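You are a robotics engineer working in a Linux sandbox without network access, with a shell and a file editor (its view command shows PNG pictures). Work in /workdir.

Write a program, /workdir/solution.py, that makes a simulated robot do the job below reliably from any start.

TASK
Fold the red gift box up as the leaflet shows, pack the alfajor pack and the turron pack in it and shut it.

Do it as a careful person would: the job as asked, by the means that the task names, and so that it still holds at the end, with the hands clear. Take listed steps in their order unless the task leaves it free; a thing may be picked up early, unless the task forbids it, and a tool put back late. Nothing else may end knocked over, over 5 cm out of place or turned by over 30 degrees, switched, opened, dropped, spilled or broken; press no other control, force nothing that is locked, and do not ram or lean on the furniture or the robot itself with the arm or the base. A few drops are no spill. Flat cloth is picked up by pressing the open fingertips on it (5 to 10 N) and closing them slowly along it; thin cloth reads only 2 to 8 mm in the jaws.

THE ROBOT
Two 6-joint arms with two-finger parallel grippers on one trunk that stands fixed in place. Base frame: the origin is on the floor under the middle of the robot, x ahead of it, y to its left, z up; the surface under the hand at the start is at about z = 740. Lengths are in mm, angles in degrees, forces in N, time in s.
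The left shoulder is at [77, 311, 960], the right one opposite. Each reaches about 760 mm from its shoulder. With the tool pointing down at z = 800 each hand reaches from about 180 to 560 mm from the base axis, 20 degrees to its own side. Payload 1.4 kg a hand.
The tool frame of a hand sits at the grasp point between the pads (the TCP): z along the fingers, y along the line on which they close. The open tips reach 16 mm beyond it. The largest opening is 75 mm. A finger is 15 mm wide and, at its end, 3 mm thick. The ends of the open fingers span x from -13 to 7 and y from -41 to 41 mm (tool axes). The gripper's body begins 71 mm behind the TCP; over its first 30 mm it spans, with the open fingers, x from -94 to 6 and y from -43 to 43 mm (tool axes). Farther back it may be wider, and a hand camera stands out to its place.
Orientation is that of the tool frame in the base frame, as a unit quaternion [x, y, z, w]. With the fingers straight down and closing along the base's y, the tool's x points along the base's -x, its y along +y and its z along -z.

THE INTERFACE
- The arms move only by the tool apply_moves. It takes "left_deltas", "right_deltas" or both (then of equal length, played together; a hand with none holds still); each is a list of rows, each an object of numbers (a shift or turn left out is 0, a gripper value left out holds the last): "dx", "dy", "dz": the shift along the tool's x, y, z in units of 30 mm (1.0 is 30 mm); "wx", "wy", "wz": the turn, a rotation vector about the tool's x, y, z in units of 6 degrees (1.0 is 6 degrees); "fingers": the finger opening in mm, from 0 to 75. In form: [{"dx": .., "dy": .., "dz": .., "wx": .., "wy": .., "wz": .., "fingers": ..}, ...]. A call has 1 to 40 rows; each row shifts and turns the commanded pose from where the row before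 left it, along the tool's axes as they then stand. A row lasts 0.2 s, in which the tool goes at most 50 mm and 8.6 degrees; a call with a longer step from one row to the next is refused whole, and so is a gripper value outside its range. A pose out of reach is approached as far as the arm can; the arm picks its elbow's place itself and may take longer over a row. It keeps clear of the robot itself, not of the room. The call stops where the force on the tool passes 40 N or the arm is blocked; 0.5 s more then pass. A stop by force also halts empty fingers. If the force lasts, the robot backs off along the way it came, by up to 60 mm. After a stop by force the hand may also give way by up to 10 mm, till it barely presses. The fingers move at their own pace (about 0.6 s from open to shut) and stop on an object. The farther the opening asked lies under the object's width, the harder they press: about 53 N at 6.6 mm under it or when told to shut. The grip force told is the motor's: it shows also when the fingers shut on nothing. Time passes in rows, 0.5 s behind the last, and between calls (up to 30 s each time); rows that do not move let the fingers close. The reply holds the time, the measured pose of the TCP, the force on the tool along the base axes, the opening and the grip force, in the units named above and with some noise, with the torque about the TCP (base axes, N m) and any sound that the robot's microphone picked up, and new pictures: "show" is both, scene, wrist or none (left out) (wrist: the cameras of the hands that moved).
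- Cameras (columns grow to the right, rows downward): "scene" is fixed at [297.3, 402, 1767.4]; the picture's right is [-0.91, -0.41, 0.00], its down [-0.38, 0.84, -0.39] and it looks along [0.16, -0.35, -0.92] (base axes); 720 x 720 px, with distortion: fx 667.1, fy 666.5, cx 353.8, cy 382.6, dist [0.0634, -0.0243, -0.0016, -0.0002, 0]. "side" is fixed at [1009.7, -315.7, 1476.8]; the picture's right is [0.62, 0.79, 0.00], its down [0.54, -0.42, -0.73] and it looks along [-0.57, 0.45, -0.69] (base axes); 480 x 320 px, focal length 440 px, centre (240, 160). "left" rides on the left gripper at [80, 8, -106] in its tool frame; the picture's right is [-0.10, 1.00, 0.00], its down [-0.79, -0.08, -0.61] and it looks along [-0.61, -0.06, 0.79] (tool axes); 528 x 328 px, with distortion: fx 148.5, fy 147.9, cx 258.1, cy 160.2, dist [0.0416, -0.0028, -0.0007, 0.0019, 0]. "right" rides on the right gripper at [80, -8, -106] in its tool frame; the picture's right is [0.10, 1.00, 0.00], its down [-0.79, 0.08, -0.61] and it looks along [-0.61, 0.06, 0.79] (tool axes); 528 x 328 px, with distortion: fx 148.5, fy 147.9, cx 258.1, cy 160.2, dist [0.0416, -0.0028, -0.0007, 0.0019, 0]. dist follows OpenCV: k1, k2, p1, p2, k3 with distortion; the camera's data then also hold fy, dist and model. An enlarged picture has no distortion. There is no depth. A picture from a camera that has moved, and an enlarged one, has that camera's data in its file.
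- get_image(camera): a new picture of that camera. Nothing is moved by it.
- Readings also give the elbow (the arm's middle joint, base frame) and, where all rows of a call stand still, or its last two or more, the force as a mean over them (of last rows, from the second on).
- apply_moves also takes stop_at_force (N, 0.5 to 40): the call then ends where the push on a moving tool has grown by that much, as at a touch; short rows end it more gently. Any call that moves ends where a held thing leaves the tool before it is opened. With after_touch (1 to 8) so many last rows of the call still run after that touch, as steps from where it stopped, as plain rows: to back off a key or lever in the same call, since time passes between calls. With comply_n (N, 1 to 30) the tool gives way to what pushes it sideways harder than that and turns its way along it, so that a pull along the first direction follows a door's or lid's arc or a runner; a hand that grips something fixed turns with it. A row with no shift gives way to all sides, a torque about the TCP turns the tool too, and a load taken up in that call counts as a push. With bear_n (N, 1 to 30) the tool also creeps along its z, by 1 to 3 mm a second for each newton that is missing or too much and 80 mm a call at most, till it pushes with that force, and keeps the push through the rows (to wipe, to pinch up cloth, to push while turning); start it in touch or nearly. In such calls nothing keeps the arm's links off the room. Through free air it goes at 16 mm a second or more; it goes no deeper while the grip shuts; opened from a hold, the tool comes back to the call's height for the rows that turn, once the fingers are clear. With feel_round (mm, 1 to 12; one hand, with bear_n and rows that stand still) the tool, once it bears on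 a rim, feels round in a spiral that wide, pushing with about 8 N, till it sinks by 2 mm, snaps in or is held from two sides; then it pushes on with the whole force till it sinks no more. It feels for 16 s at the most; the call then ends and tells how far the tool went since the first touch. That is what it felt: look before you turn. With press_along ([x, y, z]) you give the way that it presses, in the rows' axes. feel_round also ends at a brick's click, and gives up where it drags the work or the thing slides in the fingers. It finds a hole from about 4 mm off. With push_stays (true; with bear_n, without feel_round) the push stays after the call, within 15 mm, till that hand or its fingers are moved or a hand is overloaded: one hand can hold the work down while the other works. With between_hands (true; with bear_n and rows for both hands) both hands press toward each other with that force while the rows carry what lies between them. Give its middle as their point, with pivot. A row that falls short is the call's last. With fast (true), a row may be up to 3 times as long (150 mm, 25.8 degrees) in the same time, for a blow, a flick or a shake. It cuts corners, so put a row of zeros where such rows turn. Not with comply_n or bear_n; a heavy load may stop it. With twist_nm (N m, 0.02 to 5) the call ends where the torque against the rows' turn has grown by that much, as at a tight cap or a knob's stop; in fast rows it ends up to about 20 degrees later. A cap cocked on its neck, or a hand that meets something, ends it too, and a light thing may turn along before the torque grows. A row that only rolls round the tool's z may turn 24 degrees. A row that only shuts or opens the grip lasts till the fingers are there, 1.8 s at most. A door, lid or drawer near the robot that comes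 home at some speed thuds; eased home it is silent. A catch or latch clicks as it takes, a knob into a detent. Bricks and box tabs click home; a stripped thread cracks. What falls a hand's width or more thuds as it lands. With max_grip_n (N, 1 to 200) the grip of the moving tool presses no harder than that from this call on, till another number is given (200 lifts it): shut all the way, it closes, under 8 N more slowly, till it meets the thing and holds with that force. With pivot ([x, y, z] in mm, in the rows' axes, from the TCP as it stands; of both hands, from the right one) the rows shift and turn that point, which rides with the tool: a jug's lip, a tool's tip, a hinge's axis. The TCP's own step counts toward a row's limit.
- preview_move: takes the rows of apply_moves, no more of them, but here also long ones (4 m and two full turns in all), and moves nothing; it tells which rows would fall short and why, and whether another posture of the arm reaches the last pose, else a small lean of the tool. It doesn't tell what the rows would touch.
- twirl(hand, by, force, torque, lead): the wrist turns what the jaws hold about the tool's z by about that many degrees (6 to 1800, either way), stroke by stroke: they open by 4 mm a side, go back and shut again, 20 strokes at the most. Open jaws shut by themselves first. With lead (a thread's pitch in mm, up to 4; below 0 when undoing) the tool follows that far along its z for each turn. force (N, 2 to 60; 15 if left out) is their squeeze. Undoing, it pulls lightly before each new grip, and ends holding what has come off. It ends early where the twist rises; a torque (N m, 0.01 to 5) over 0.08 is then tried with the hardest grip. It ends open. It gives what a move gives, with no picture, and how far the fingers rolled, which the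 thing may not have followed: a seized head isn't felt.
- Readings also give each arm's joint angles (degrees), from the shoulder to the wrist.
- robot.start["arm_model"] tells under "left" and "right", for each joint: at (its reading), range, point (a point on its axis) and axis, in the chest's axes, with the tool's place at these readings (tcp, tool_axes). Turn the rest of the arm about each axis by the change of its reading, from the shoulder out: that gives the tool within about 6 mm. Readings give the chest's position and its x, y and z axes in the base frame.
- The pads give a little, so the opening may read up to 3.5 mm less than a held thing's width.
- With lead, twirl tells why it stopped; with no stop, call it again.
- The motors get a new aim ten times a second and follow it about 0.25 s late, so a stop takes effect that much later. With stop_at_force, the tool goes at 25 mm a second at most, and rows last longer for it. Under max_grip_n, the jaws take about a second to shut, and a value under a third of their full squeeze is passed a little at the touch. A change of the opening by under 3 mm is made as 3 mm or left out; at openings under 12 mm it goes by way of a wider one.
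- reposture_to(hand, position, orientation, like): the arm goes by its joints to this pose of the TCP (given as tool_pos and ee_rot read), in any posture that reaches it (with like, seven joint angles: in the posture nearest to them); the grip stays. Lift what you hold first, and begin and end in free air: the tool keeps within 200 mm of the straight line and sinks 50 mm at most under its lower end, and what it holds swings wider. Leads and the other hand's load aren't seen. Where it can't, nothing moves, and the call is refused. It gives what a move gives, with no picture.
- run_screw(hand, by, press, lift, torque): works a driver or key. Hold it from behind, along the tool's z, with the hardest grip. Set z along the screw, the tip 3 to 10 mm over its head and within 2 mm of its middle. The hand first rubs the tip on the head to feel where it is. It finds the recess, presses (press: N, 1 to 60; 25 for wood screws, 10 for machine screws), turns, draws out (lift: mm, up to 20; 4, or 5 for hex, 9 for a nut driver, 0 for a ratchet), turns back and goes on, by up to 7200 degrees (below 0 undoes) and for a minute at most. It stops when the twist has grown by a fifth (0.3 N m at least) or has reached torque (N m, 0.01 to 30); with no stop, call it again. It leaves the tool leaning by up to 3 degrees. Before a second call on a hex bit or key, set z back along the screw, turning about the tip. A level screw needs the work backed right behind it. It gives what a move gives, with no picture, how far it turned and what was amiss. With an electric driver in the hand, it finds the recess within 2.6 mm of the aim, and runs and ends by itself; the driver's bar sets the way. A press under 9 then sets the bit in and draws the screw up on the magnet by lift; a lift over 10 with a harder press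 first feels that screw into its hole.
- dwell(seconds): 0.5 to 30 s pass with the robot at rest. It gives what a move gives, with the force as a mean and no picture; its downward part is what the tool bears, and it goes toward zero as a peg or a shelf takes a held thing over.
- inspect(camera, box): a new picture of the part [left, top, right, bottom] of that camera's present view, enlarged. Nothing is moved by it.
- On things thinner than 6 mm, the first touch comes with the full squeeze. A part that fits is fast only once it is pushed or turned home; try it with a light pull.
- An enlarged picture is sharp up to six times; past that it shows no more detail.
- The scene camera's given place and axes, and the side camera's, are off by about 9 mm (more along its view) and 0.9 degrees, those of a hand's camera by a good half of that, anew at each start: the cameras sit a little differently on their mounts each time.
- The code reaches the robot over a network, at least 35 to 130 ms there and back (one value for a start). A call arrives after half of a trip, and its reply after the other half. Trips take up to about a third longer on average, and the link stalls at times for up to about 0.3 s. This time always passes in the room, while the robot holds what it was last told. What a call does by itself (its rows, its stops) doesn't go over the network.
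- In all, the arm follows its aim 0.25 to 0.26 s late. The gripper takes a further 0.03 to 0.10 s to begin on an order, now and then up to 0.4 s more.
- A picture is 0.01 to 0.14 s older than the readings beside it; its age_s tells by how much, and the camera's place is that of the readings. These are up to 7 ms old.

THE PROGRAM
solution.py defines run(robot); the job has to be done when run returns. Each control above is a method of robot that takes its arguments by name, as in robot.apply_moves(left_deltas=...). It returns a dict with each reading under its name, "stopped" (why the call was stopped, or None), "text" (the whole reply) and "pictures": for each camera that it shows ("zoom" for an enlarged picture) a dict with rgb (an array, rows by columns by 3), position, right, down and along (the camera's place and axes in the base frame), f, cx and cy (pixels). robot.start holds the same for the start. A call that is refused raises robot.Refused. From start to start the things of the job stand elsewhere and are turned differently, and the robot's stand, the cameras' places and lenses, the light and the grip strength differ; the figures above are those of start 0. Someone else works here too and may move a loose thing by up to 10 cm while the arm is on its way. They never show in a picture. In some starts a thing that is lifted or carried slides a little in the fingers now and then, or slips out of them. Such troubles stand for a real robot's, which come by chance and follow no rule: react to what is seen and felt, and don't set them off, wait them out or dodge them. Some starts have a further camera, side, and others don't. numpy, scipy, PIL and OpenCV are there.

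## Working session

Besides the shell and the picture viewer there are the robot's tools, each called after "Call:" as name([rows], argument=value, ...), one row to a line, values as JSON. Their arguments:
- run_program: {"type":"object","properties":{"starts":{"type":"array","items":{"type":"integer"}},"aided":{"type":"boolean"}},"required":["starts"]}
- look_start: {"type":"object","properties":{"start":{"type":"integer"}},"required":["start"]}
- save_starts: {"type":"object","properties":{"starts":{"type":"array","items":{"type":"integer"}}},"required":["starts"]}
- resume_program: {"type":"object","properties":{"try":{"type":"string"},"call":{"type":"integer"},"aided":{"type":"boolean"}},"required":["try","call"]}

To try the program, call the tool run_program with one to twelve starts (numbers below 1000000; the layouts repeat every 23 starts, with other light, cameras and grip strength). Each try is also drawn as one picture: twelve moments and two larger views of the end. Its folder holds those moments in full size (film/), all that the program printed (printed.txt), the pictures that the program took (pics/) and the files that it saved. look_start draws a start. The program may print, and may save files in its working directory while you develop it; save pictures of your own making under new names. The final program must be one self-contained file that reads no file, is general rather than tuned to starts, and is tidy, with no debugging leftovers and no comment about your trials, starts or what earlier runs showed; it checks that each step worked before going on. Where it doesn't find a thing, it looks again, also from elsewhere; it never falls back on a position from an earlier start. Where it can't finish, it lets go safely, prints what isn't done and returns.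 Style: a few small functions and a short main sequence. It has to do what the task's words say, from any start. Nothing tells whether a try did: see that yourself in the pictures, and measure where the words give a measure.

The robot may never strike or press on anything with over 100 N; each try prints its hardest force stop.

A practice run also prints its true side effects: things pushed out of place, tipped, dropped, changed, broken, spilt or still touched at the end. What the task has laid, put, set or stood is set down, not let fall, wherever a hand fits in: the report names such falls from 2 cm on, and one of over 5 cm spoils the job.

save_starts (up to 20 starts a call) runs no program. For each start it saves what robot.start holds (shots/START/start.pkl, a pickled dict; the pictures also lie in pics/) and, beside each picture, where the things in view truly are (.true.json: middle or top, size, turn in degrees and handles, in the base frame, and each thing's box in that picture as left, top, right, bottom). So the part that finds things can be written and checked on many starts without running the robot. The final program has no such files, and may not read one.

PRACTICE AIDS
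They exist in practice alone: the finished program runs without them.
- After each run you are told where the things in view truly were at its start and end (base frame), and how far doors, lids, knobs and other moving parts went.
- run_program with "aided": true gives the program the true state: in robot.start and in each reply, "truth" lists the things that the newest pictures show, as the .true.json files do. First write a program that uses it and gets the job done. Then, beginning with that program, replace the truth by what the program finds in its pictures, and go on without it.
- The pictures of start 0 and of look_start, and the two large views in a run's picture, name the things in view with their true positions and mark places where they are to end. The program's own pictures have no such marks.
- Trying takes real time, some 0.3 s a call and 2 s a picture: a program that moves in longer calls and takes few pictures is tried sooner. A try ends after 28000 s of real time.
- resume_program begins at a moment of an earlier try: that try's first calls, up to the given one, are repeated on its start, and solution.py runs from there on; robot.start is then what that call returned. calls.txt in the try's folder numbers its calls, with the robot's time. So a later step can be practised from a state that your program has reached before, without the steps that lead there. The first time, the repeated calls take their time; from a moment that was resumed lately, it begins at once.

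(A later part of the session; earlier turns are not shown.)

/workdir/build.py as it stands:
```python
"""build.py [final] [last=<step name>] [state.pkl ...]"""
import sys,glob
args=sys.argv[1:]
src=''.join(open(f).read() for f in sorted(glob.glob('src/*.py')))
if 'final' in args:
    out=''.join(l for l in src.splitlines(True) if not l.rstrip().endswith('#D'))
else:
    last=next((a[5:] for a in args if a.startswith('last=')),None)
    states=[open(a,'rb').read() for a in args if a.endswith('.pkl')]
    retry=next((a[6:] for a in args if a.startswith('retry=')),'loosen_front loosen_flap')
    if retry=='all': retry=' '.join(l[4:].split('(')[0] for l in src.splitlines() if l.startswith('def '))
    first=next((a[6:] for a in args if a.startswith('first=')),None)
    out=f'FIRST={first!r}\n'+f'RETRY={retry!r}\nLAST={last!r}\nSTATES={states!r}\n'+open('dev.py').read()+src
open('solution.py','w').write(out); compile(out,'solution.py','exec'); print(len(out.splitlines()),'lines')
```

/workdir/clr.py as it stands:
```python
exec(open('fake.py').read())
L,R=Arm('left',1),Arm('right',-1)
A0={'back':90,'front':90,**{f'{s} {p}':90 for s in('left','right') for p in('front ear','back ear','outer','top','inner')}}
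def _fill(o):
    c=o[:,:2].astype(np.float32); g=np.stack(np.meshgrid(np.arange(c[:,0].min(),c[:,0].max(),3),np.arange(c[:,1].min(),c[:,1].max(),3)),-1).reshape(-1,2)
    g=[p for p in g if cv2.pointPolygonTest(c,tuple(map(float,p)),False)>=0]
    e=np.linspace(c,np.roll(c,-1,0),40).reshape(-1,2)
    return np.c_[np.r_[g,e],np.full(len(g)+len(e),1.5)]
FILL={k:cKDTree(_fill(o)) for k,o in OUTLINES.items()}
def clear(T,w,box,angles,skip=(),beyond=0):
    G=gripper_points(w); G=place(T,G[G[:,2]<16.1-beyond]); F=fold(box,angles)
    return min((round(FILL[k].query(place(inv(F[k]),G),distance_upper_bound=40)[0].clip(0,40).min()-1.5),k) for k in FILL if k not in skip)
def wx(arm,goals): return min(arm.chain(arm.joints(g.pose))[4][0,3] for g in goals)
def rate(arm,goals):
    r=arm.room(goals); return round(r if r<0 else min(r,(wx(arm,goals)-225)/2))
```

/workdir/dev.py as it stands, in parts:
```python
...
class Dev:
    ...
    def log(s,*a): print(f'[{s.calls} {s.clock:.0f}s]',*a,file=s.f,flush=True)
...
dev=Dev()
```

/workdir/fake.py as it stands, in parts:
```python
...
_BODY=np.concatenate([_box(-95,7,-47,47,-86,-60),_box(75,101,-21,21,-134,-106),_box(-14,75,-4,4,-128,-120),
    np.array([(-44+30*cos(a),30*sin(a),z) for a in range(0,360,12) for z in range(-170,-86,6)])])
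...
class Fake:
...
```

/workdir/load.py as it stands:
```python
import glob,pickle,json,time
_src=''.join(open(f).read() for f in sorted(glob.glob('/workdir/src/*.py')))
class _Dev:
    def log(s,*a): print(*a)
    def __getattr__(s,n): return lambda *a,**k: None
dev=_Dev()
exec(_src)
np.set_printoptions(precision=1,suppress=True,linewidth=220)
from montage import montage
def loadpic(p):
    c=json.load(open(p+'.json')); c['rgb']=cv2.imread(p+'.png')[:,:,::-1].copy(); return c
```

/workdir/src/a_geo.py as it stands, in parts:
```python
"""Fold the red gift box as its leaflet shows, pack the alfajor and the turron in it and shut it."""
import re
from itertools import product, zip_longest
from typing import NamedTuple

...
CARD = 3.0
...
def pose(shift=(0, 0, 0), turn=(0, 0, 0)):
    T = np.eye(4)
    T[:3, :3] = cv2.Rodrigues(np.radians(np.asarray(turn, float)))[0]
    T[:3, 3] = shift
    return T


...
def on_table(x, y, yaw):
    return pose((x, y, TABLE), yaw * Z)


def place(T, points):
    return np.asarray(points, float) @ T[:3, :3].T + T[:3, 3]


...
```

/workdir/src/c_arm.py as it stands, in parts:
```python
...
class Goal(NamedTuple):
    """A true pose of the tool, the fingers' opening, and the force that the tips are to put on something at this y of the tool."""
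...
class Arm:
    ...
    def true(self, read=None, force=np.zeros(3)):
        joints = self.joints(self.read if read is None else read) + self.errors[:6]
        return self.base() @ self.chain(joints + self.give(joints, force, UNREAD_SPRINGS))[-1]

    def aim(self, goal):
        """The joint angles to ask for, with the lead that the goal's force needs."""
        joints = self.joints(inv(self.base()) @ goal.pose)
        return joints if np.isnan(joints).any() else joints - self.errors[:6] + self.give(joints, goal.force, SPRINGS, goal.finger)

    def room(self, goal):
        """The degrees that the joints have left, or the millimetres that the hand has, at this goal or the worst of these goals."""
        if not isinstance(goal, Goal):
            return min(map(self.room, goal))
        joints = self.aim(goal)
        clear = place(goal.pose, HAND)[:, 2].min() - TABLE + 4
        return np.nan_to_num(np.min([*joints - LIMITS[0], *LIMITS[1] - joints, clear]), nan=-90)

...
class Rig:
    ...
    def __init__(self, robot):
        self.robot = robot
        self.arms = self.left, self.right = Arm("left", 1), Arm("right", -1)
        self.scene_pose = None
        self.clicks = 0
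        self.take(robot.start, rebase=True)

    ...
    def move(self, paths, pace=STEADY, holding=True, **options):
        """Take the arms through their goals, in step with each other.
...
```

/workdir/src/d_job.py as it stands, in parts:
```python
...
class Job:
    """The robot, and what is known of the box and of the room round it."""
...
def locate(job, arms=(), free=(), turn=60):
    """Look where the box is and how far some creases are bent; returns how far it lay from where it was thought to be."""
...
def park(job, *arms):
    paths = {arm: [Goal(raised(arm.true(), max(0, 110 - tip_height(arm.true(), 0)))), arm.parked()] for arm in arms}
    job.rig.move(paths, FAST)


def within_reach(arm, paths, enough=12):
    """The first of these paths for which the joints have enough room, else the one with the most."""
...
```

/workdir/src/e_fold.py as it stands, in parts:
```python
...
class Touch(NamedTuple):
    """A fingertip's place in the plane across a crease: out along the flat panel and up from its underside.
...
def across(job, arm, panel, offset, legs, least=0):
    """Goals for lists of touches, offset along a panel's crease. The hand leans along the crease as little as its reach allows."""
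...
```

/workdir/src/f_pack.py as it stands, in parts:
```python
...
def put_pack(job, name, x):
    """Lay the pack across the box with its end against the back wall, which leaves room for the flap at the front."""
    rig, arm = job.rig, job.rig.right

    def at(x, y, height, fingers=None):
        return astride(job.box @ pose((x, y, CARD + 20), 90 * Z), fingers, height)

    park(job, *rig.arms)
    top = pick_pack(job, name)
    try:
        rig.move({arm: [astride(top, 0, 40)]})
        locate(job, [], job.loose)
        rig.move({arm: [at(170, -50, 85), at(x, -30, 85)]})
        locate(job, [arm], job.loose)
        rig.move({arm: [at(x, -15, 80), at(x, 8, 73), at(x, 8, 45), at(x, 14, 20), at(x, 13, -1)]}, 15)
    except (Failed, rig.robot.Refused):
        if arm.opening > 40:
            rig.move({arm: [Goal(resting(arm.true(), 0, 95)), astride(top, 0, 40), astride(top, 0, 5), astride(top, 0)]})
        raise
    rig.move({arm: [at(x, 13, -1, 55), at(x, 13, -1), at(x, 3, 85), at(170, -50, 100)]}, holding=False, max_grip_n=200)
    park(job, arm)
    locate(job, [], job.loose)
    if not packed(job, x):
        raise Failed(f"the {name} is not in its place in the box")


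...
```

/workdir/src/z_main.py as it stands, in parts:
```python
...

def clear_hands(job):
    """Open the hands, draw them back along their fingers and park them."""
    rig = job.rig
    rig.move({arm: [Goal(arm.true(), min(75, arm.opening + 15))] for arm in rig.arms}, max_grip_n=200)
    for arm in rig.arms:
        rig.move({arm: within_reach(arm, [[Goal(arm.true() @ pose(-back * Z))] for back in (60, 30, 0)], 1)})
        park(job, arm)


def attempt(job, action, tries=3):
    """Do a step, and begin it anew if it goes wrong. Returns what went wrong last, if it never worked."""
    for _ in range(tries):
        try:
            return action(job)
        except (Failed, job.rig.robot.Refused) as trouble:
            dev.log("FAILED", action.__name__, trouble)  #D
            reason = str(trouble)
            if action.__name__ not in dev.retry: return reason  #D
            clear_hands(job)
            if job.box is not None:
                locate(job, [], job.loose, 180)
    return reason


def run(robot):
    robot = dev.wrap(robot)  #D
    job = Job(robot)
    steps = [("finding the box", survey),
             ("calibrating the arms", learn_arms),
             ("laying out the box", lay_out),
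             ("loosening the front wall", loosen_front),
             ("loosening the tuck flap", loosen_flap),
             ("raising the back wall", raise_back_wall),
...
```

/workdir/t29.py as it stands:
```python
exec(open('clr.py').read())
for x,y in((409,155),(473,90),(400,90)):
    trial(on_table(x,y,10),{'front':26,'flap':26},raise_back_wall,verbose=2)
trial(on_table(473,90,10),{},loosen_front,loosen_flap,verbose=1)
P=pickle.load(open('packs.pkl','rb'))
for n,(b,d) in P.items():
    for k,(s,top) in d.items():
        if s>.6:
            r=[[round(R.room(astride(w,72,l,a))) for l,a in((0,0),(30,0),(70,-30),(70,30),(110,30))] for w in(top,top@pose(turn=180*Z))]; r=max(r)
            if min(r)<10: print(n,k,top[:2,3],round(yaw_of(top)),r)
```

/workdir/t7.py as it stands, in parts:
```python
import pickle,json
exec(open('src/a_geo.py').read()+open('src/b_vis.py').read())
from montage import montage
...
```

```bash
cd /workdir && export OMP_NUM_THREADS=1 && cat > t30.py <<'E'
exec(open('fake.py').read())
for x,y in((409,155),(473,90),(400,90)):
    job=Job(Fake()); job.box=on_table(x,y,10); job.angles={'front':26}
    R=job.rig.right
    g=across(job,R,"front",0,[[Touch(-34,CARD+2,46,(0,-16))]])[0][0]
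    P=place(g.pose,_BODY); i=P[:,2].argmin()
    print(g.pose[:3,2].round(2),R.room(g),P[i,2]-740,_BODY[i],R.aim(g).round())
E
python3 t30.py; python3 t29.py | head -70
```

```text
[-0.1  0.7 -0.7] 31.02088141416459 27.02088141416459 [-95. -47. -60.] [ 37.  71.  61.  29. -32.  34.]
[ 0.1  0.7 -0.7] 30.122736601387942 26.122736601387942 [  7. -47. -60.] [ 28.  66.  71.  21. -31.  30.]
[-0.1  0.7 -0.7] 31.02088141416459 27.02088141416459 [-95. -47. -60.] [ 31.  62.  80.  23. -34.  27.]
    1 raise_back_wall/hover:lr [  5 272 221 593  99  77]
    2 raise_back_wall/press/press:r [  9 354 221 594  99  33]
    3 raise_back_wall/press/press:r [  9 354 221 597  99   0] r.RFear r.floor r.front
    4 raise_back_wall:l [ 10 354 221 568  99   0]
    5 raise_back_wall/crease:l [ 17 359 226 278  99   0]
    6 raise_back_wall/crease:l [ 15 362 300 285  99   0]
    7 raise_back_wall:l [ 12 309 206 457  99   0] l.flap
    8 raise_back_wall/crease:l [ 12 326 222 291  73   0]
    9 raise_back_wall/crease:l [ 31 358 231 298  75   0]
    10 raise_back_wall/let_go:r [ 30 358 231 489  99   3] r.floor r.front
[409. 155.] -10.0 [  5 272 206 278  73   0] at [1 1 7 5 8 3] t=36 
    1 raise_back_wall/hover:lr [ 14 277 271 598  99  76]
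    2 raise_back_wall/press/press:r [ 35 395 271 598  99  32]
    3 raise_back_wall/press/press:r [ 35 395 271 601  99   2] r.floor r.front
    4 raise_back_wall:l [ 35 395 271 572  99   2]
    5 raise_back_wall/crease:l [ 27 394 276 276  99   2]
    6 raise_back_wall/crease:l [ 29 393 300 284  99   2]
    7 raise_back_wall:l [ 13 395 286 459  99   2]
    8 raise_back_wall/crease:l [ 14 428 300 292  73   2]
    9 raise_back_wall/crease:l [ 41 422 295 298  76   2]
    10 raise_back_wall/let_go:r [ 40 422 295 490  99   4] r.floor r.front
[473.  90.] -75.0 [ 13 277 271 276  73   2] at [7 1 4 5 8 4] t=36 
    1 raise_back_wall/hover:lr [ 12 272 212 594  99  77]
    2 raise_back_wall/press/press:r [ 24 345 212 594  99  33]
    3 raise_back_wall/press/press:r [ 24 345 212 597  99   6] r.RFear r.floor r.front
    4 raise_back_wall:l [ 25 345 212 567  99   6]
    5 raise_back_wall/crease:l [ 18 350 217 271  99   6]
    6 raise_back_wall/crease:l [ 20 353 300 278  99   6]
    7 raise_back_wall:l [ 13 332 212 456  99   6]
    8 raise_back_wall/crease:l [ 13 355 231 288  73   6]
    9 raise_back_wall/crease:l [ 41 349 222 294  75   6]
    10 raise_back_wall/let_go:r [ 47 349 222 487  99   8] r.floor r.front
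[400.  90.] -75.0 [ 12 272 212 271  73   6] at [1 1 2 5 8 4] t=36 
    5 loosen_front/pinch_up:l [ 12 259 300 569  99  52] l.floor l.front
    6 loosen_front/pinch_up:l [ 12 259 300 573  99  51] l.floor l.front
    7 loosen_front/pinch_up:l [ 12 259 289 597  99   4] l.back l.floor l.front
    8 loosen_front/pinch_up:l [ 12 259 289 730  99   4] l.back l.floor
    15 loosen_flap/pinch_up:l [ 12 259 288 764  99   9] l.lid
    16 loosen_flap/pinch_up:l [ 12 259 300 755  99   9] l.lid
[473.  90.] -75.0 [ 10 259 285 553  99   4] at [ 2  1 14  2  1  7] t=27 
7 alfajor [ 575.7 -236.8] 103 [12, 9, -12, 6, -90]
11 turron [ 329.6 -209.5] 104 [14, 14, 7, 21, 21]
```

```bash
cd /workdir && cat ed.py && python3 - <<'E'
import re
s=open('src/z_main.py').read()
a=s.index('def clear_hands'); b=s.index('def run(robot)')
s=s[:a]+'''def clear_hands(job):
    """Open the hands, draw them back along their fingers and park them, as far as each of these can be done."""
    rig = job.rig
    with suppress(*rig.troubles):
        rig.move({arm: [Goal(arm.true(), min(75, arm.opening + 15))] for arm in rig.arms}, holding=False, max_grip_n=200)
    for arm in rig.arms:
        with suppress(*rig.troubles):
            rig.move({arm: within_reach(arm, [[Goal(arm.true() @ pose(-back * Z))] for back in (60, 30, 0)], 1)}, holding=False)
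        with suppress(*rig.troubles):
            park(job, arm)


def attempt(job, action, tries=3):
    """Do a step, and begin it anew if it goes wrong. Returns what went wrong last, if it never worked."""
    for again in range(tries):
        try:
            if again and job.box is not None:
                locate(job, [], job.loose, 180)
            return action(job)
        except job.rig.troubles as trouble:
            dev.log("FAILED", action.__name__, trouble)  #D
            reason = str(trouble)
            if action.__name__ not in dev.retry: return reason  #D
            clear_hands(job)
    return reason


'''+s[b:]
open('src/z_main.py','w').write(s)
s=open('src/a_geo.py').read().replace('import re\n','import re\nfrom contextlib import suppress\n'); open('src/a_geo.py','w').write(s)
s=open('src/c_arm.py').read().replace('        self.robot = robot\n','        self.robot = robot\n        self.troubles = Failed, robot.Refused\n'); open('src/c_arm.py','w').write(s)
s=open('src/f_pack.py').read().replace('except (Failed, rig.robot.Refused):','except rig.troubles:'); open('src/f_pack.py','w').write(s)
E
python3 build.py retry=all
```

```text
def sub(f,a,b):
    f=f if '/' in f or f.endswith('.py') else [x for x in __import__('glob').glob('/workdir/src/*.py') if x.split('/')[-1][0]==f][0]
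    s=open(f).read(); assert s.count(a)==1,(f,a,s.count(a)); open(f,'w').write(s.replace(a,b))
1455 lines
```

Call:
run_program(starts=[6,3,22,7,15,0], aided=true)

```text
start 6: the program ran to its end; ended at 539 s after 325 calls; force stops 0; side effects: none; picture: runs/050_start6/film.png
truly, at the start (base frame, mm): red gift box middle [442.0, 113.0, 741.0], turned -122.0 degrees; alfajor pack middle [537.0, -306.0, 758.0], turned 93.0 degrees; red gift box inside top [445.0, 111.0, 743.0], turned -122.0 degrees; turron pack middle [447.0, -311.0, 758.0], turned 93.0 degrees; red gift box left front ear middle [427.0, 260.0, 741.0], turned to -0.0 degrees (shut 90.0, open 0.0); sweets board middle [492.0, -308.0, 744.0], turned 93.0 degrees; red gift box front wall middle [365.0, 161.0, 741.0], turned to 0.0 degrees (shut 90.0, open 0.0); red gift box left inner wall middle [546.0, 281.0, 741.0], turned to 0.0 degrees (shut 90.0, open 0.0); red gift box left wall top middle [528.0, 251.0, 741.0], turned to 0.0 degrees (shut 90.0, open 0.0); red gift box left outer wall middle [509.0, 220.0, 741.0], turned to -0.0 degrees (shut 90.0, open 0.0)
truly, at the end (base frame, mm): red gift box middle [461.0, 130.0, 741.0], turned -78.0 degrees; alfajor pack middle [459.0, 159.0, 753.0], turned -167.0 degrees; red gift box inside top [465.0, 131.0, 743.0], turned -78.0 degrees; turron pack middle [471.0, 101.0, 753.0], turned -168.0 degrees; sweets board middle [492.0, -308.0, 744.0], turned 93.0 degrees; red gift box left lid wing middle [498.0, 246.0, 865.0], turned to 0.3 degrees (shut 90.0, open 0.0); red gift box left wall top middle [442.0, 218.0, 807.0], turned to 80.8 degrees (shut 90.0, open 0.0); red gift box left front ear middle [410.0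, 211.0, 773.0], turned to 89.5 degrees (shut 90.0, open 0.0); red gift box left outer wall middle [441.0, 221.0, 774.0], turned to 89.6 degrees (shut 90.0, open 0.0); red gift box left inner wall middle [443.0, 214.0, 776.0], turned to 98.5 degrees (shut 90.0, open 0.0); red gift box left back ear middle [474.0, 225.0, 773.0], turned to 89.5 degrees (shut 90.0, open 0.0)
truly, parts that move: red gift box left front ear turns from 90 (shut) to 0 (open) degrees: -0 at the start, -2.8 to 131.5 on the way, 89.5 at the end; red gift box front wall turns from 90 (shut) to 0 (open) degrees: 0 at the start, 0 to 135.9 on the way, 89.4 at the end; red gift box left inner wall turns from 90 (shut) to 0 (open) degrees: 0 at the start, -0.1 to 111.9 on the way, 98.5 at the end; red gift box left wall top turns from 90 (shut) to 0 (open) degrees: 0 at the start, -0.4 to 99.1 on the way, 80.8 at the end; red gift box left outer wall turns from 90 (shut) to 0 (open) degrees: -0 at the start, -0.2 to 90.4 on the way, 89.6 at the end; red gift box right outer wall turns from 90 (shut) to 0 (open) degrees: -0 at the start, -0 to 95.1 on the way, 89.7 at the end; red gift box right front ear turns from 90 (shut) to 0 (open) degrees: -0 at the start, -2.8 to 132.7 on the way, 89.5 at the end; red gift box back wall turns from 90 (shut) to 0 (open) degrees: -0 at the start, -0.1 to 136.7 on the way, 89.7 at the end
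Stopped while fold_wings: the right hand cannot reach [538.  -3. 991.]. Not done: fold_wings, lead_wings_in, shut_lid.

start 3: the program ran to its end; ended at 180 s after 122 calls; force stops 0; side effects: none; picture: runs/050_start3/film.png
truly, at the start (base frame, mm): red gift box middle [480.0, 198.0, 741.0], turned -34.0 degrees; alfajor pack middle [366.0, -137.0, 758.0], turned -51.0 degrees; red gift box inside top [482.0, 202.0, 743.0], turned -34.0 degrees; turron pack middle [436.0, -81.0, 758.0], turned -51.0 degrees; red gift box left front ear middle [333.0, 188.0, 741.0], turned to -0.0 degrees (shut 90.0, open 0.0); red gift box left outer wall middle [375.0, 268.0, 741.0], turned to -0.0 degrees (shut 90.0, open 0.0); red gift box left wall top middle [345.0, 288.0, 741.0], turned to 0.0 degrees (shut 90.0, open 0.0); red gift box left inner wall middle [316.0, 308.0, 741.0], turned to 0.0 degrees (shut 90.0, open 0.0); sweets board middle [401.0, -109.0, 744.0], turned -51.0 degrees; red gift box front wall middle [429.0, 122.0, 741.0], turned to 0.0 degrees (shut 90.0, open 0.0); red gift box left back ear middle [433.0, 338.0, 741.0], turned to 0.0 degrees (shut 90.0, open 0.0); red gift box back wall middle [531.0, 275.0, 741.0], turned to -0.0 degrees (shut 90.0, open 0.0); red gift box left lid wing middle [493.0, 409.0, 741.0], turned to 0.0 degrees (shut 90.0, open 0.0); red gift box right front ear middle [527.0, 59.0, 741.0], turned to -0.0 degrees (shut 90.0, open 0.0); red gift box right outer wall middle [585.0, 128.0, 741.0], turned to -0.0 degrees (shut 90.0, open 0.0); red gift box lid middle [581.0, 349.0, 741.0], turned to -0.0 degrees (shut 90.0, open 0.0)
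truly, at the end (base frame, mm): red gift box middle [401.0, 161.0, 742.0], turned 2.0 degrees; alfajor pack middle [366.0, -137.0, 758.0], turned -51.0 degrees; red gift box inside top [401.0, 165.0, 743.0], turned 2.0 degrees; turron pack middle [436.0, -81.0, 758.0], turned -51.0 degrees; red gift box tuck flap middle [389.0, 428.0, 742.0], turned to 0.1 degrees (shut 90.0, open 0.0); red gift box left lid wing middle [287.0, 338.0, 742.0], turned to 0.2 degrees (shut 90.0, open 0.0); red gift box lid middle [393.0, 342.0, 742.0], turned to -0.0 degrees (shut 90.0, open 0.0); red gift box left back ear middle [281.0, 246.0, 742.0], turned to 0.1 degrees (shut 90.0, open 0.0); red gift box back wall middle [397.0, 252.0, 742.0], turned to -0.0 degrees (shut 90.0, open 0.0); red gift box right lid wing middle [499.0, 347.0, 742.0], turned to 0.2 degrees (shut 90.0, open 0.0); red gift box left outer wall middle [275.0, 155.0, 742.0], turned to 0.0 degrees (shut 90.0, open 0.0); red gift box left wall top middle [239.0, 154.0, 742.0], turned to -0.0 degrees (shut 90.0, open 0.0); red gift box left inner wall middle [204.0, 152.0, 742.0], turned to 0.0 degrees (shut 90.0, open 0.0); red gift box right back ear middle [513.0, 256.0, 742.0], turned to 0.2 degrees (shut 90.0, open 0.0)
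truly, parts that move: red gift box left front ear turns from 90 (shut) to 0 (open) degrees: -0 at the start, -0 to 0.2 on the way, 0.2 at the end; red gift box left outer wall turns from 90 (shut) to 0 (open) degrees: -0 at the start, -0 to 0.4 on the way, 0 at the end; red gift box left wall top turns from 90 (shut) to 0 (open) degrees: 0 at the start, 0 to 0 on the way, -0 at the end; red gift box left inner wall turns from 90 (shut) to 0 (open) degrees: 0 at the start, 0 to 0 on the way, 0 at the end; red gift box front wall turns from 90 (shut) to 0 (open) degrees: 0 at the start, 0 to 59.5 on the way, 26.4 at the end; red gift box left back ear turns from 90 (shut) to 0 (open) degrees: 0 at the start, 0 to 0.1 on the way, 0.1 at the end; red gift box back wall turns from 90 (shut) to 0 (open) degrees: -0 at the start, -0.1 to -0 on the way, -0 at the end; red gift box left lid wing turns from 90 (shut) to 0 (open) degrees: 0 at the start, 0 to 0.2 on the way, 0.2 at the end
Stopped while loosen_flap: the flap slipped off the fingertip. Not done: loosen_flap, raise_back_wall, raise_front_wall, turn_box, fold_left_ears, fold_right_ears, close_right_side, close_left_side, move_box_over, pack_alfajor, pack_turron, fold_flap, fold_wings, lead_wings_in, shut_lid.

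start 22: the program ran to its end; ended at 485 s after 303 calls; force stops 0; side effects: none; picture: runs/050_start22/film.png
truly, at the start (base frame, mm): red gift box middle [393.0, 79.0, 741.0], turned -51.0 degrees; alfajor pack middle [373.0, -326.0, 758.0], turned -20.0 degrees; red gift box inside top [396.0, 82.0, 743.0], turned -51.0 degrees; turron pack middle [403.0, -242.0, 758.0], turned -20.0 degrees; red gift box left front ear middle [250.0, 112.0, 741.0], turned to -0.0 degrees (shut 90.0, open 0.0); sweets board middle [388.0, -284.0, 744.0], turned -20.0 degrees; red gift box front wall middle [323.0, 21.0, 741.0], turned to 0.0 degrees (shut 90.0, open 0.0); red gift box left outer wall middle [314.0, 177.0, 741.0], turned to -0.0 degrees (shut 90.0, open 0.0); red gift box left wall top middle [291.0, 204.0, 741.0], turned to 0.0 degrees (shut 90.0, open 0.0); red gift box left inner wall middle [269.0, 232.0, 741.0], turned to 0.0 degrees (shut 90.0, open 0.0); red gift box right front ear middle [397.0, -68.0, 741.0], turned to -0.0 degrees (shut 90.0, open 0.0); red gift box left back ear middle [390.0, 226.0, 741.0], turned to 0.0 degrees (shut 90.0, open 0.0); red gift box back wall middle [464.0, 137.0, 741.0], turned to -0.0 degrees (shut 90.0, open 0.0); red gift box right outer wall middle [473.0, -18.0, 741.0], turned to -0.0 degrees (shut 90.0, open 0.0); red gift box right wall top middle [496.0, -46.0, 741.0], turned to 0.0 degrees (shut 90.0, open 0.0); red gift box right inner wall middle [518.0, -73.0, 741.0], turned to 0.0 degrees (shut 90.0, open 0.0)
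truly, at the end (base frame, mm): red gift box middle [422.0, 83.0, 741.0], turned -84.0 degrees; alfajor pack middle [373.0, -326.0, 758.0], turned -20.0 degrees; red gift box inside top [426.0, 84.0, 743.0], turned -84.0 degrees; turron pack middle [403.0, -242.0, 758.0], turned -20.0 degrees; sweets board middle [388.0, -284.0, 744.0], turned -20.0 degrees; red gift box left lid wing middle [472.0, 195.0, 865.0], turned to 0.7 degrees (shut 90.0, open 0.0); red gift box left wall top middle [413.0, 173.0, 807.0], turned to 80.7 degrees (shut 90.0, open 0.0); red gift box left front ear middle [380.0, 170.0, 773.0], turned to 89.5 degrees (shut 90.0, open 0.0); red gift box left outer wall middle [413.0, 177.0, 774.0], turned to 89.6 degrees (shut 90.0, open 0.0); red gift box left inner wall middle [414.0, 169.0, 776.0], turned to 98.6 degrees (shut 90.0, open 0.0); red gift box left back ear middle [446.0, 176.0, 773.0], turned to 89.5 degrees (shut 90.0, open 0.0); red gift box tuck flap middle [483.0, 90.0, 950.0], turned to -0.6 degrees (shut 90.0, open 0.0); red gift box front wall middle [363.0, 78.0, 774.0], turned to 89.3 degrees (shut 90.0, open 0.0)
truly, parts that move: red gift box left front ear turns from 90 (shut) to 0 (open) degrees: -0 at the start, -1.4 to 133.9 on the way, 89.5 at the end; red gift box front wall turns from 90 (shut) to 0 (open) degrees: 0 at the start, 0 to 135 on the way, 89.3 at the end; red gift box left outer wall turns from 90 (shut) to 0 (open) degrees: -0 at the start, -0 to 90.4 on the way, 89.6 at the end; red gift box left wall top turns from 90 (shut) to 0 (open) degrees: 0 at the start, -0.4 to 99 on the way, 80.7 at the end; red gift box left inner wall turns from 90 (shut) to 0 (open) degrees: 0 at the start, 0 to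 110.9 on the way, 98.6 at the end; red gift box right front ear turns from 90 (shut) to 0 (open) degrees: -0 at the start, -1.4 to 130.1 on the way, 89.5 at the end; red gift box left back ear turns from 90 (shut) to 0 (open) degrees: 0 at the start, -5.2 to 131.7 on the way, 89.5 at the end; red gift box back wall turns from 90 (shut) to 0 (open) degrees: -0 at the start, -0.1 to 137.4 on the way, 89.2 at the end
Stopped while pack_alfajor: the alfajor is no longer to be seen. Not done: pack_alfajor, pack_turron, fold_flap, fold_wings, lead_wings_in, shut_lid.

start 7: the program ran to its end; ended at 464 s after 287 calls; force stops 0; side effects: none; picture: runs/050_start7/film.png
truly, at the start (base frame, mm): red gift box middle [497.0, 104.0, 741.0], turned -3.0 degrees; alfajor pack middle [556.0, -221.0, 758.0], turned 104.0 degrees; red gift box inside top [497.0, 108.0, 743.0], turned -3.0 degrees; turron pack middle [469.0, -243.0, 758.0], turned 104.0 degrees; red gift box left lid wing middle [400.0, 292.0, 741.0], turned to 0.0 degrees (shut 90.0, open 0.0); red gift box tuck flap middle [511.0, 372.0, 741.0], turned to -0.0 degrees (shut 90.0, open 0.0); red gift box left back ear middle [386.0, 200.0, 741.0], turned to 0.0 degrees (shut 90.0, open 0.0); red gift box lid middle [506.0, 286.0, 741.0], turned to -0.0 degrees (shut 90.0, open 0.0); sweets board middle [512.0, -232.0, 744.0], turned 104.0 degrees; red gift box left inner wall middle [300.0, 114.0, 741.0], turned to -0.0 degrees (shut 90.0, open 0.0); red gift box back wall middle [502.0, 196.0, 741.0], turned to -0.0 degrees (shut 90.0, open 0.0); red gift box left wall top middle [335.0, 113.0, 741.0], turned to -0.0 degrees (shut 90.0, open 0.0); red gift box left outer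 wall middle [371.0, 111.0, 741.0], turned to -0.0 degrees (shut 90.0, open 0.0)
truly, at the end (base frame, mm): red gift box middle [407.0, 336.0, 741.0], turned -92.0 degrees; alfajor pack middle [556.0, -221.0, 758.0], turned 104.0 degrees; red gift box inside top [411.0, 336.0, 743.0], turned -92.0 degrees; turron pack middle [469.0, -243.0, 758.0], turned 104.0 degrees; red gift box left front ear middle [363.0, 438.0, 779.0], turned to 67.2 degrees (shut 90.0, open 0.0); red gift box front wall middle [337.0, 338.0, 772.0], turned to 70.6 degrees (shut 90.0, open 0.0); red gift box left wall top middle [411.0, 498.0, 742.0], turned to -0.2 degrees (shut 90.0, open 0.0); red gift box left outer wall middle [410.0, 462.0, 742.0], turned to 0.0 degrees (shut 90.0, open 0.0); red gift box left inner wall middle [412.0, 533.0, 742.0], turned to 0.2 degrees (shut 90.0, open 0.0); red gift box left back ear middle [458.0, 434.0, 780.0], turned to 69.0 degrees (shut 90.0, open 0.0); red gift box left lid wing middle [518.0, 439.0, 854.0], turned to -0.9 degrees (shut 90.0, open 0.0); red gift box right front ear middle [359.0, 240.0, 779.0], turned to 73.3 degrees (shut 90.0, open 0.0); red gift box lid middle [514.0, 333.0, 854.0], turned to -0.3 degrees (shut 90.0, open 0.0); red gift box back wall middle [479.0, 334.0, 772.0], turned to 67.0 degrees (shut 90.0, open 0.0); red gift box tuck flap middle [549.0, 332.0, 933.0], turned to -1.2 degrees (shut 90.0, open 0.0); red gift box right inner wall middle [403.0, 191.0, 830.0], turned to 1.5 degrees (shut 90.0, open 0.0)
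truly, parts that move: red gift box left lid wing turns from 90 (shut) to 0 (open) degrees: 0 at the start, -0.9 to 0.2 on the way, -0.9 at the end; red gift box tuck flap turns from 90 (shut) to 0 (open) degrees: -0 at the start, -13.1 to 56.1 on the way, -1.2 at the end; red gift box left back ear turns from 90 (shut) to 0 (open) degrees: 0 at the start, -9.1 to 133.5 on the way, 69 at the end; red gift box lid turns from 90 (shut) to 0 (open) degrees: -0 at the start, -0.6 to 6.3 on the way, -0.3 at the end; red gift box left inner wall turns from 90 (shut) to 0 (open) degrees: -0 at the start, -0.1 to 0.4 on the way, 0.2 at the end; red gift box back wall turns from 90 (shut) to 0 (open) degrees: -0 at the start, -0 to 139.3 on the way, 67 at the end; red gift box left wall top turns from 90 (shut) to 0 (open) degrees: -0 at the start, -0.4 to -0 on the way, -0.2 at the end; red gift box left outer wall turns from 90 (shut) to 0 (open) degrees: -0 at the start, -0.1 to 0.9 on the way, 0 at the end
Stopped while close_right_side: the left hand cannot reach [416. 452. 922.]. Not done: close_right_side, close_left_side, move_box_over, pack_alfajor, pack_turron, fold_flap, fold_wings, lead_wings_in, shut_lid.

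start 15: the program ran to its end; ended at 446 s after 273 calls; force stops 0; side effects: none; picture: runs/050_start15/film.png
truly, at the start (base frame, mm): red gift box middle [415.0, 187.0, 741.0], turned -57.0 degrees; alfajor pack middle [351.0, -62.0, 758.0], turned -149.0 degrees; red gift box inside top [418.0, 189.0, 743.0], turned -57.0 degrees; turron pack middle [397.0, -140.0, 758.0], turned -149.0 degrees; red gift box left inner wall middle [308.0, 353.0, 741.0], turned to 0.0 degrees (shut 90.0, open 0.0); red gift box left wall top middle [327.0, 323.0, 741.0], turned to 0.0 degrees (shut 90.0, open 0.0); red gift box left outer wall middle [347.0, 293.0, 741.0], turned to -0.0 degrees (shut 90.0, open 0.0); red gift box left back ear middle [428.0, 334.0, 741.0], turned to 0.0 degrees (shut 90.0, open 0.0); red gift box left front ear middle [276.0, 236.0, 741.0], turned to -0.0 degrees (shut 90.0, open 0.0); red gift box left lid wing middle [510.0, 375.0, 741.0], turned to 0.0 degrees (shut 90.0, open 0.0); sweets board middle [374.0, -101.0, 744.0], turned -149.0 degrees; red gift box back wall middle [492.0, 237.0, 741.0], turned to -0.0 degrees (shut 90.0, open 0.0); red gift box front wall middle [338.0, 138.0, 741.0], turned to 0.0 degrees (shut 90.0, open 0.0)
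truly, at the end (base frame, mm): red gift box middle [425.0, 105.0, 741.0], turned -87.0 degrees; alfajor pack middle [348.0, -94.0, 758.0], turned -147.0 degrees; red gift box inside top [429.0, 105.0, 743.0], turned -87.0 degrees; turron pack middle [396.0, -170.0, 758.0], turned -147.0 degrees; red gift box left lid wing middle [480.0, 214.0, 865.0], turned to 0.1 degrees (shut 90.0, open 0.0); red gift box left wall top middle [420.0, 195.0, 807.0], turned to 86.2 degrees (shut 90.0, open 0.0); red gift box left front ear middle [387.0, 194.0, 773.0], turned to 89.5 degrees (shut 90.0, open 0.0); red gift box left outer wall middle [420.0, 199.0, 774.0], turned to 89.6 degrees (shut 90.0, open 0.0); red gift box left inner wall middle [420.0, 192.0, 775.0], turned to 93.1 degrees (shut 90.0, open 0.0); red gift box left back ear middle [453.0, 197.0, 773.0], turned to 89.5 degrees (shut 90.0, open 0.0); red gift box front wall middle [366.0, 102.0, 774.0], turned to 89.5 degrees (shut 90.0, open 0.0); red gift box tuck flap middle [488.0, 109.0, 950.0], turned to -1.2 degrees (shut 90.0, open 0.0)
truly, parts that move: red gift box left inner wall turns from 90 (shut) to 0 (open) degrees: 0 at the start, -0.1 to 109.4 on the way, 93.1 at the end; red gift box left wall top turns from 90 (shut) to 0 (open) degrees: 0 at the start, -0.5 to 99 on the way, 86.2 at the end; red gift box left outer wall turns from 90 (shut) to 0 (open) degrees: -0 at the start, -0 to 90.4 on the way, 89.6 at the end; red gift box left back ear turns from 90 (shut) to 0 (open) degrees: 0 at the start, -3.2 to 135.6 on the way, 89.5 at the end; red gift box left front ear turns from 90 (shut) to 0 (open) degrees: -0 at the start, -1.8 to 136.5 on the way, 89.5 at the end; red gift box left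 lid wing turns from 90 (shut) to 0 (open) degrees: 0 at the start, 0 to 0.1 on the way, 0.1 at the end; red gift box back wall turns from 90 (shut) to 0 (open) degrees: -0 at the start, -0 to 136.1 on the way, 89.1 at the end; red gift box front wall turns from 90 (shut) to 0 (open) degrees: 0 at the start, 0 to 135.2 on the way, 89.5 at the end
Stopped while pack_alfajor: the alfajor is no longer to be seen. Not done: pack_alfajor, pack_turron, fold_flap, fold_wings, lead_wings_in, shut_lid.

start 0: the program ran to its end; ended at 397 s after 242 calls; force stops 0; side effects: none; picture: runs/050_start0/film.png
truly, at the start (base frame, mm): red gift box middle [480.0, 84.0, 741.0], turned 8.0 degrees; alfajor pack middle [490.0, -194.0, 758.0], turned 90.0 degrees; red gift box inside top [479.0, 88.0, 743.0], turned 8.0 degrees; turron pack middle [400.0, -194.0, 758.0], turned 90.0 degrees; sweets board middle [445.0, -194.0, 744.0], turned 90.0 degrees; red gift box tuck flap middle [443.0, 349.0, 741.0], turned to -0.0 degrees (shut 90.0, open 0.0); red gift box left front ear middle [377.0, -21.0, 741.0], turned to -0.0 degrees (shut 90.0, open 0.0); red gift box front wall middle [493.0, -6.0, 741.0], turned to 0.0 degrees (shut 90.0, open 0.0); red gift box left lid wing middle [350.0, 250.0, 741.0], turned to 0.0 degrees (shut 90.0, open 0.0); red gift box lid middle [455.0, 264.0, 741.0], turned to -0.0 degrees (shut 90.0, open 0.0); red gift box left inner wall middle [285.0, 57.0, 741.0], turned to 0.0 degrees (shut 90.0, open 0.0); red gift box left wall top middle [320.0, 62.0, 741.0], turned to 0.0 degrees (shut 90.0, open 0.0); red gift box left outer wall middle [355.0, 67.0, 741.0], turned to -0.0 degrees (shut 90.0, open 0.0);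 red gift box right lid wing middle [560.0, 279.0, 741.0], turned to 0.0 degrees (shut 90.0, open 0.0); red gift box right front ear middle [608.0, 11.0, 741.0], turned to -0.0 degrees (shut 90.0, open 0.0); red gift box left back ear middle [353.0, 158.0, 741.0], turned to 0.0 degrees (shut 90.0, open 0.0)
truly, at the end (base frame, mm): red gift box middle [442.0, 242.0, 741.0], turned -91.0 degrees; alfajor pack middle [490.0, -194.0, 758.0], turned 90.0 degrees; red gift box inside top [446.0, 242.0, 743.0], turned -91.0 degrees; turron pack middle [407.0, -151.0, 758.0], turned 97.0 degrees; red gift box left front ear middle [392.0, 339.0, 781.0], turned to 76.4 degrees (shut 90.0, open 0.0); red gift box left inner wall middle [445.0, 440.0, 742.0], turned to 0.3 degrees (shut 90.0, open 0.0); red gift box left wall top middle [445.0, 404.0, 742.0], turned to -0.2 degrees (shut 90.0, open 0.0); red gift box left outer wall middle [444.0, 368.0, 742.0], turned to 0.0 degrees (shut 90.0, open 0.0); red gift box front wall middle [368.0, 243.0, 770.0], turned to 61.6 degrees (shut 90.0, open 0.0); red gift box left back ear middle [487.0, 338.0, 779.0], turned to 75.4 degrees (shut 90.0, open 0.0); red gift box left lid wing middle [539.0, 347.0, 859.0], turned to 0.2 degrees (shut 90.0, open 0.0); red gift box lid middle [537.0, 241.0, 859.0], turned to -0.1 degrees (shut 90.0, open 0.0); red gift box tuck flap middle [563.0, 241.0, 941.0], turned to -1.4 degrees (shut 90.0, open 0.0); red gift box right front ear middle [389.0, 146.0, 781.0], turned to 73.3 degrees (shut 90.0, open 0.0); sweets board middle [445.0, -194.0, 744.0], turned 90.0 degrees; red gift box back wall middle [511.0, 242.0, 773.0], turned to 73.0 degrees (shut 90.0, open 0.0)
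truly, parts that move: red gift box tuck flap turns from 90 (shut) to 0 (open) degrees: -0 at the start, -13.2 to 55.6 on the way, -1.4 at the end; red gift box left front ear turns from 90 (shut) to 0 (open) degrees: -0 at the start, -0.1 to 133.9 on the way, 76.4 at the end; red gift box front wall turns from 90 (shut) to 0 (open) degrees: 0 at the start, 0 to 132.1 on the way, 61.6 at the end; red gift box left lid wing turns from 90 (shut) to 0 (open) degrees: 0 at the start, 0 to 0.2 on the way, 0.2 at the end; red gift box lid turns from 90 (shut) to 0 (open) degrees: -0 at the start, -0.4 to 6.6 on the way, -0.1 at the end; red gift box left inner wall turns from 90 (shut) to 0 (open) degrees: 0 at the start, 0 to 0.4 on the way, 0.3 at the end; red gift box left wall top turns from 90 (shut) to 0 (open) degrees: 0 at the start, -0.4 to 0 on the way, -0.2 at the end; red gift box left outer wall turns from 90 (shut) to 0 (open) degrees: -0 at the start, -0.6 to 1.3 on the way, 0 at the end
Stopped while close_right_side: the front wall is not between the fingers. Not done: close_right_side, close_left_side, move_box_over, pack_alfajor, pack_turron, fold_flap, fold_wings, lead_wings_in, shut_lid.
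```

```bash
cd /workdir && cat > lg.sh <<'E'
#!/bin/bash
# lg.sh <run glob, e.g. 050_start6> [from step] [to step]   (V=grep -v pattern, W=width, KEEP=x)
d=$(ls -d /workdir/runs/*$1 | tail -1); echo $d $(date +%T)
awk -v a="${2:-.}" -v b="${3:-NEVER}" '/=== state before/{ if($0~b && on) exit; if($0~a) on=1 } on' $d/log.txt | grep -v -E "${V:-^$}" | sed -E "s/  */ /g; s/ (LBe|LFe|RBe|RFe|Linner|Louter|Ltop|Rinner|Router|Rtop|back|front)=(8[7-9]|9[0-2])${KEEP}//g; s/\[ /[/g" | cut -c1-${W:-230}
E
for s in 6 3 22 7 15 0; do echo "--- $s"; grep -E "FAILED|=== |!!" runs/050_start$s/log.txt | sed -E 's/=== state before //; s/ call [0-9]+//' | cut -c1-150 | tr '\n' ';' ; echo; done
```

```text
--- 6
[0 0s] survey;[2 1s] learn_arms;[34 40s] lay_out;[56 78s] loosen_front;[68 97s] FAILED loosen_front the front slipped off the fingertip;[86 119s] FAILED loosen_front the front slipped off the fingertip;[104 147s] loosen_flap;[115 161s] raise_back_wall;[131 203s] raise_front_wall;[142 226s] turn_box;[151 241s] fold_left_ears;[169 274s] fold_right_ears;[188 310s] close_right_side;[225 378s] !! heard: click, click;[230 387s] close_left_side;[250 425s] !! heard: click, click;[254 431s] move_box_over;[263 443s] pack_alfajor;[279 469s] pack_turron;[295 495s] fold_flap;[304 515s] fold_wings;[308 518s] FAILED fold_wings the right hand cannot reach [536.  -2. 991.];[314 527s] FAILED fold_wings the right hand cannot reach [537.  -3. 991.];[320 533s] FAILED fold_wings the right hand cannot reach [538.  -3. 991.];
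--- 3
[0 0s] survey;[2 2s] learn_arms;[34 42s] lay_out;[42 63s] loosen_front;[54 80s] FAILED loosen_front the front slipped off the fingertip;[72 108s] loosen_flap;[83 124s] FAILED loosen_flap the flap slipped off the fingertip;[100 148s] FAILED loosen_flap the flap slipped off the fingertip;[117 174s] FAILED loosen_flap the flap slipped off the fingertip;
--- 22
[0 0s] survey;[2 2s] learn_arms;[34 39s] lay_out;[49 67s] loosen_front;[61 86s] FAILED loosen_front the front slipped off the fingertip;[79 110s] FAILED loosen_front the front slipped off the fingertip;[97 133s] loosen_flap;[108 147s] FAILED loosen_flap the flap slipped off the fingertip;[125 172s] raise_back_wall;[141 214s] raise_front_wall;[152 237s] turn_box;[161 252s] fold_left_ears;[179 285s] fold_right_ears;[198 319s] close_right_side;[236 387s] !! heard: click, click;[241 396s] close_left_side;[261 434s] !! heard: click, click;[265 440s] move_box_over;[274 452s] pack_alfajor;[278 456s] FAILED pack_alfajor the alfajor is no longer to be seen;[288 468s] FAILED pack_alfajor the alfajor is no longer to be seen;[298 479s] FAILED pack_alfajor the alfajor is no longer to be seen;
--- 7
[0 0s] survey;[2 1s] learn_arms;[34 40s] lay_out;[42 59s] loosen_front;[54 77s] loosen_flap;[68 93s] raise_back_wall;[84 134s] raise_front_wall;[95 158s] turn_box;[104 173s] fold_left_ears;[122 206s] fold_right_ears;[141 241s] close_right_side;[205 340s] FAILED close_right_side the tabs did not click home;[275 449s] FAILED close_right_side the tabs did not click home;[282 457s] FAILED close_right_side the left hand cannot reach [416. 452. 922.];
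--- 15
[0 0s] survey;[2 1s] learn_arms;[34 38s] lay_out;[49 68s] loosen_front;[61 85s] FAILED loosen_front the front slipped off the fingertip;[79 106s] loosen_flap;[90 121s] raise_back_wall;[106 164s] raise_front_wall;[117 188s] turn_box;[126 203s] fold_left_ears;[144 237s] fold_right_ears;[163 272s] close_right_side;[202 341s] !! heard: click, click;[207 351s] close_left_side;[231 392s] !! heard: click, click;[235 398s] move_box_over;[244 410s] pack_alfajor;[248 414s] FAILED pack_alfajor the alfajor is no longer to be seen;[258 427s] FAILED pack_alfajor the alfajor is no longer to be seen;[268 439s] FAILED pack_alfajor the alfajor is no longer to be seen;
--- 0
[0 0s] survey;[2 2s] learn_arms;[34 39s] lay_out;[42 57s] loosen_front;[54 74s] loosen_flap;[65 88s] raise_back_wall;[81 130s] raise_front_wall;[92 153s] turn_box;[101 169s] fold_left_ears;[119 202s] fold_right_ears;[138 238s] close_right_side;[205 339s] FAILED close_right_side the tabs did not click home;[221 366s] FAILED close_right_side the front wall is not between the fingers;[237 390s] FAILED close_right_side the front wall is not between the fingers;
```

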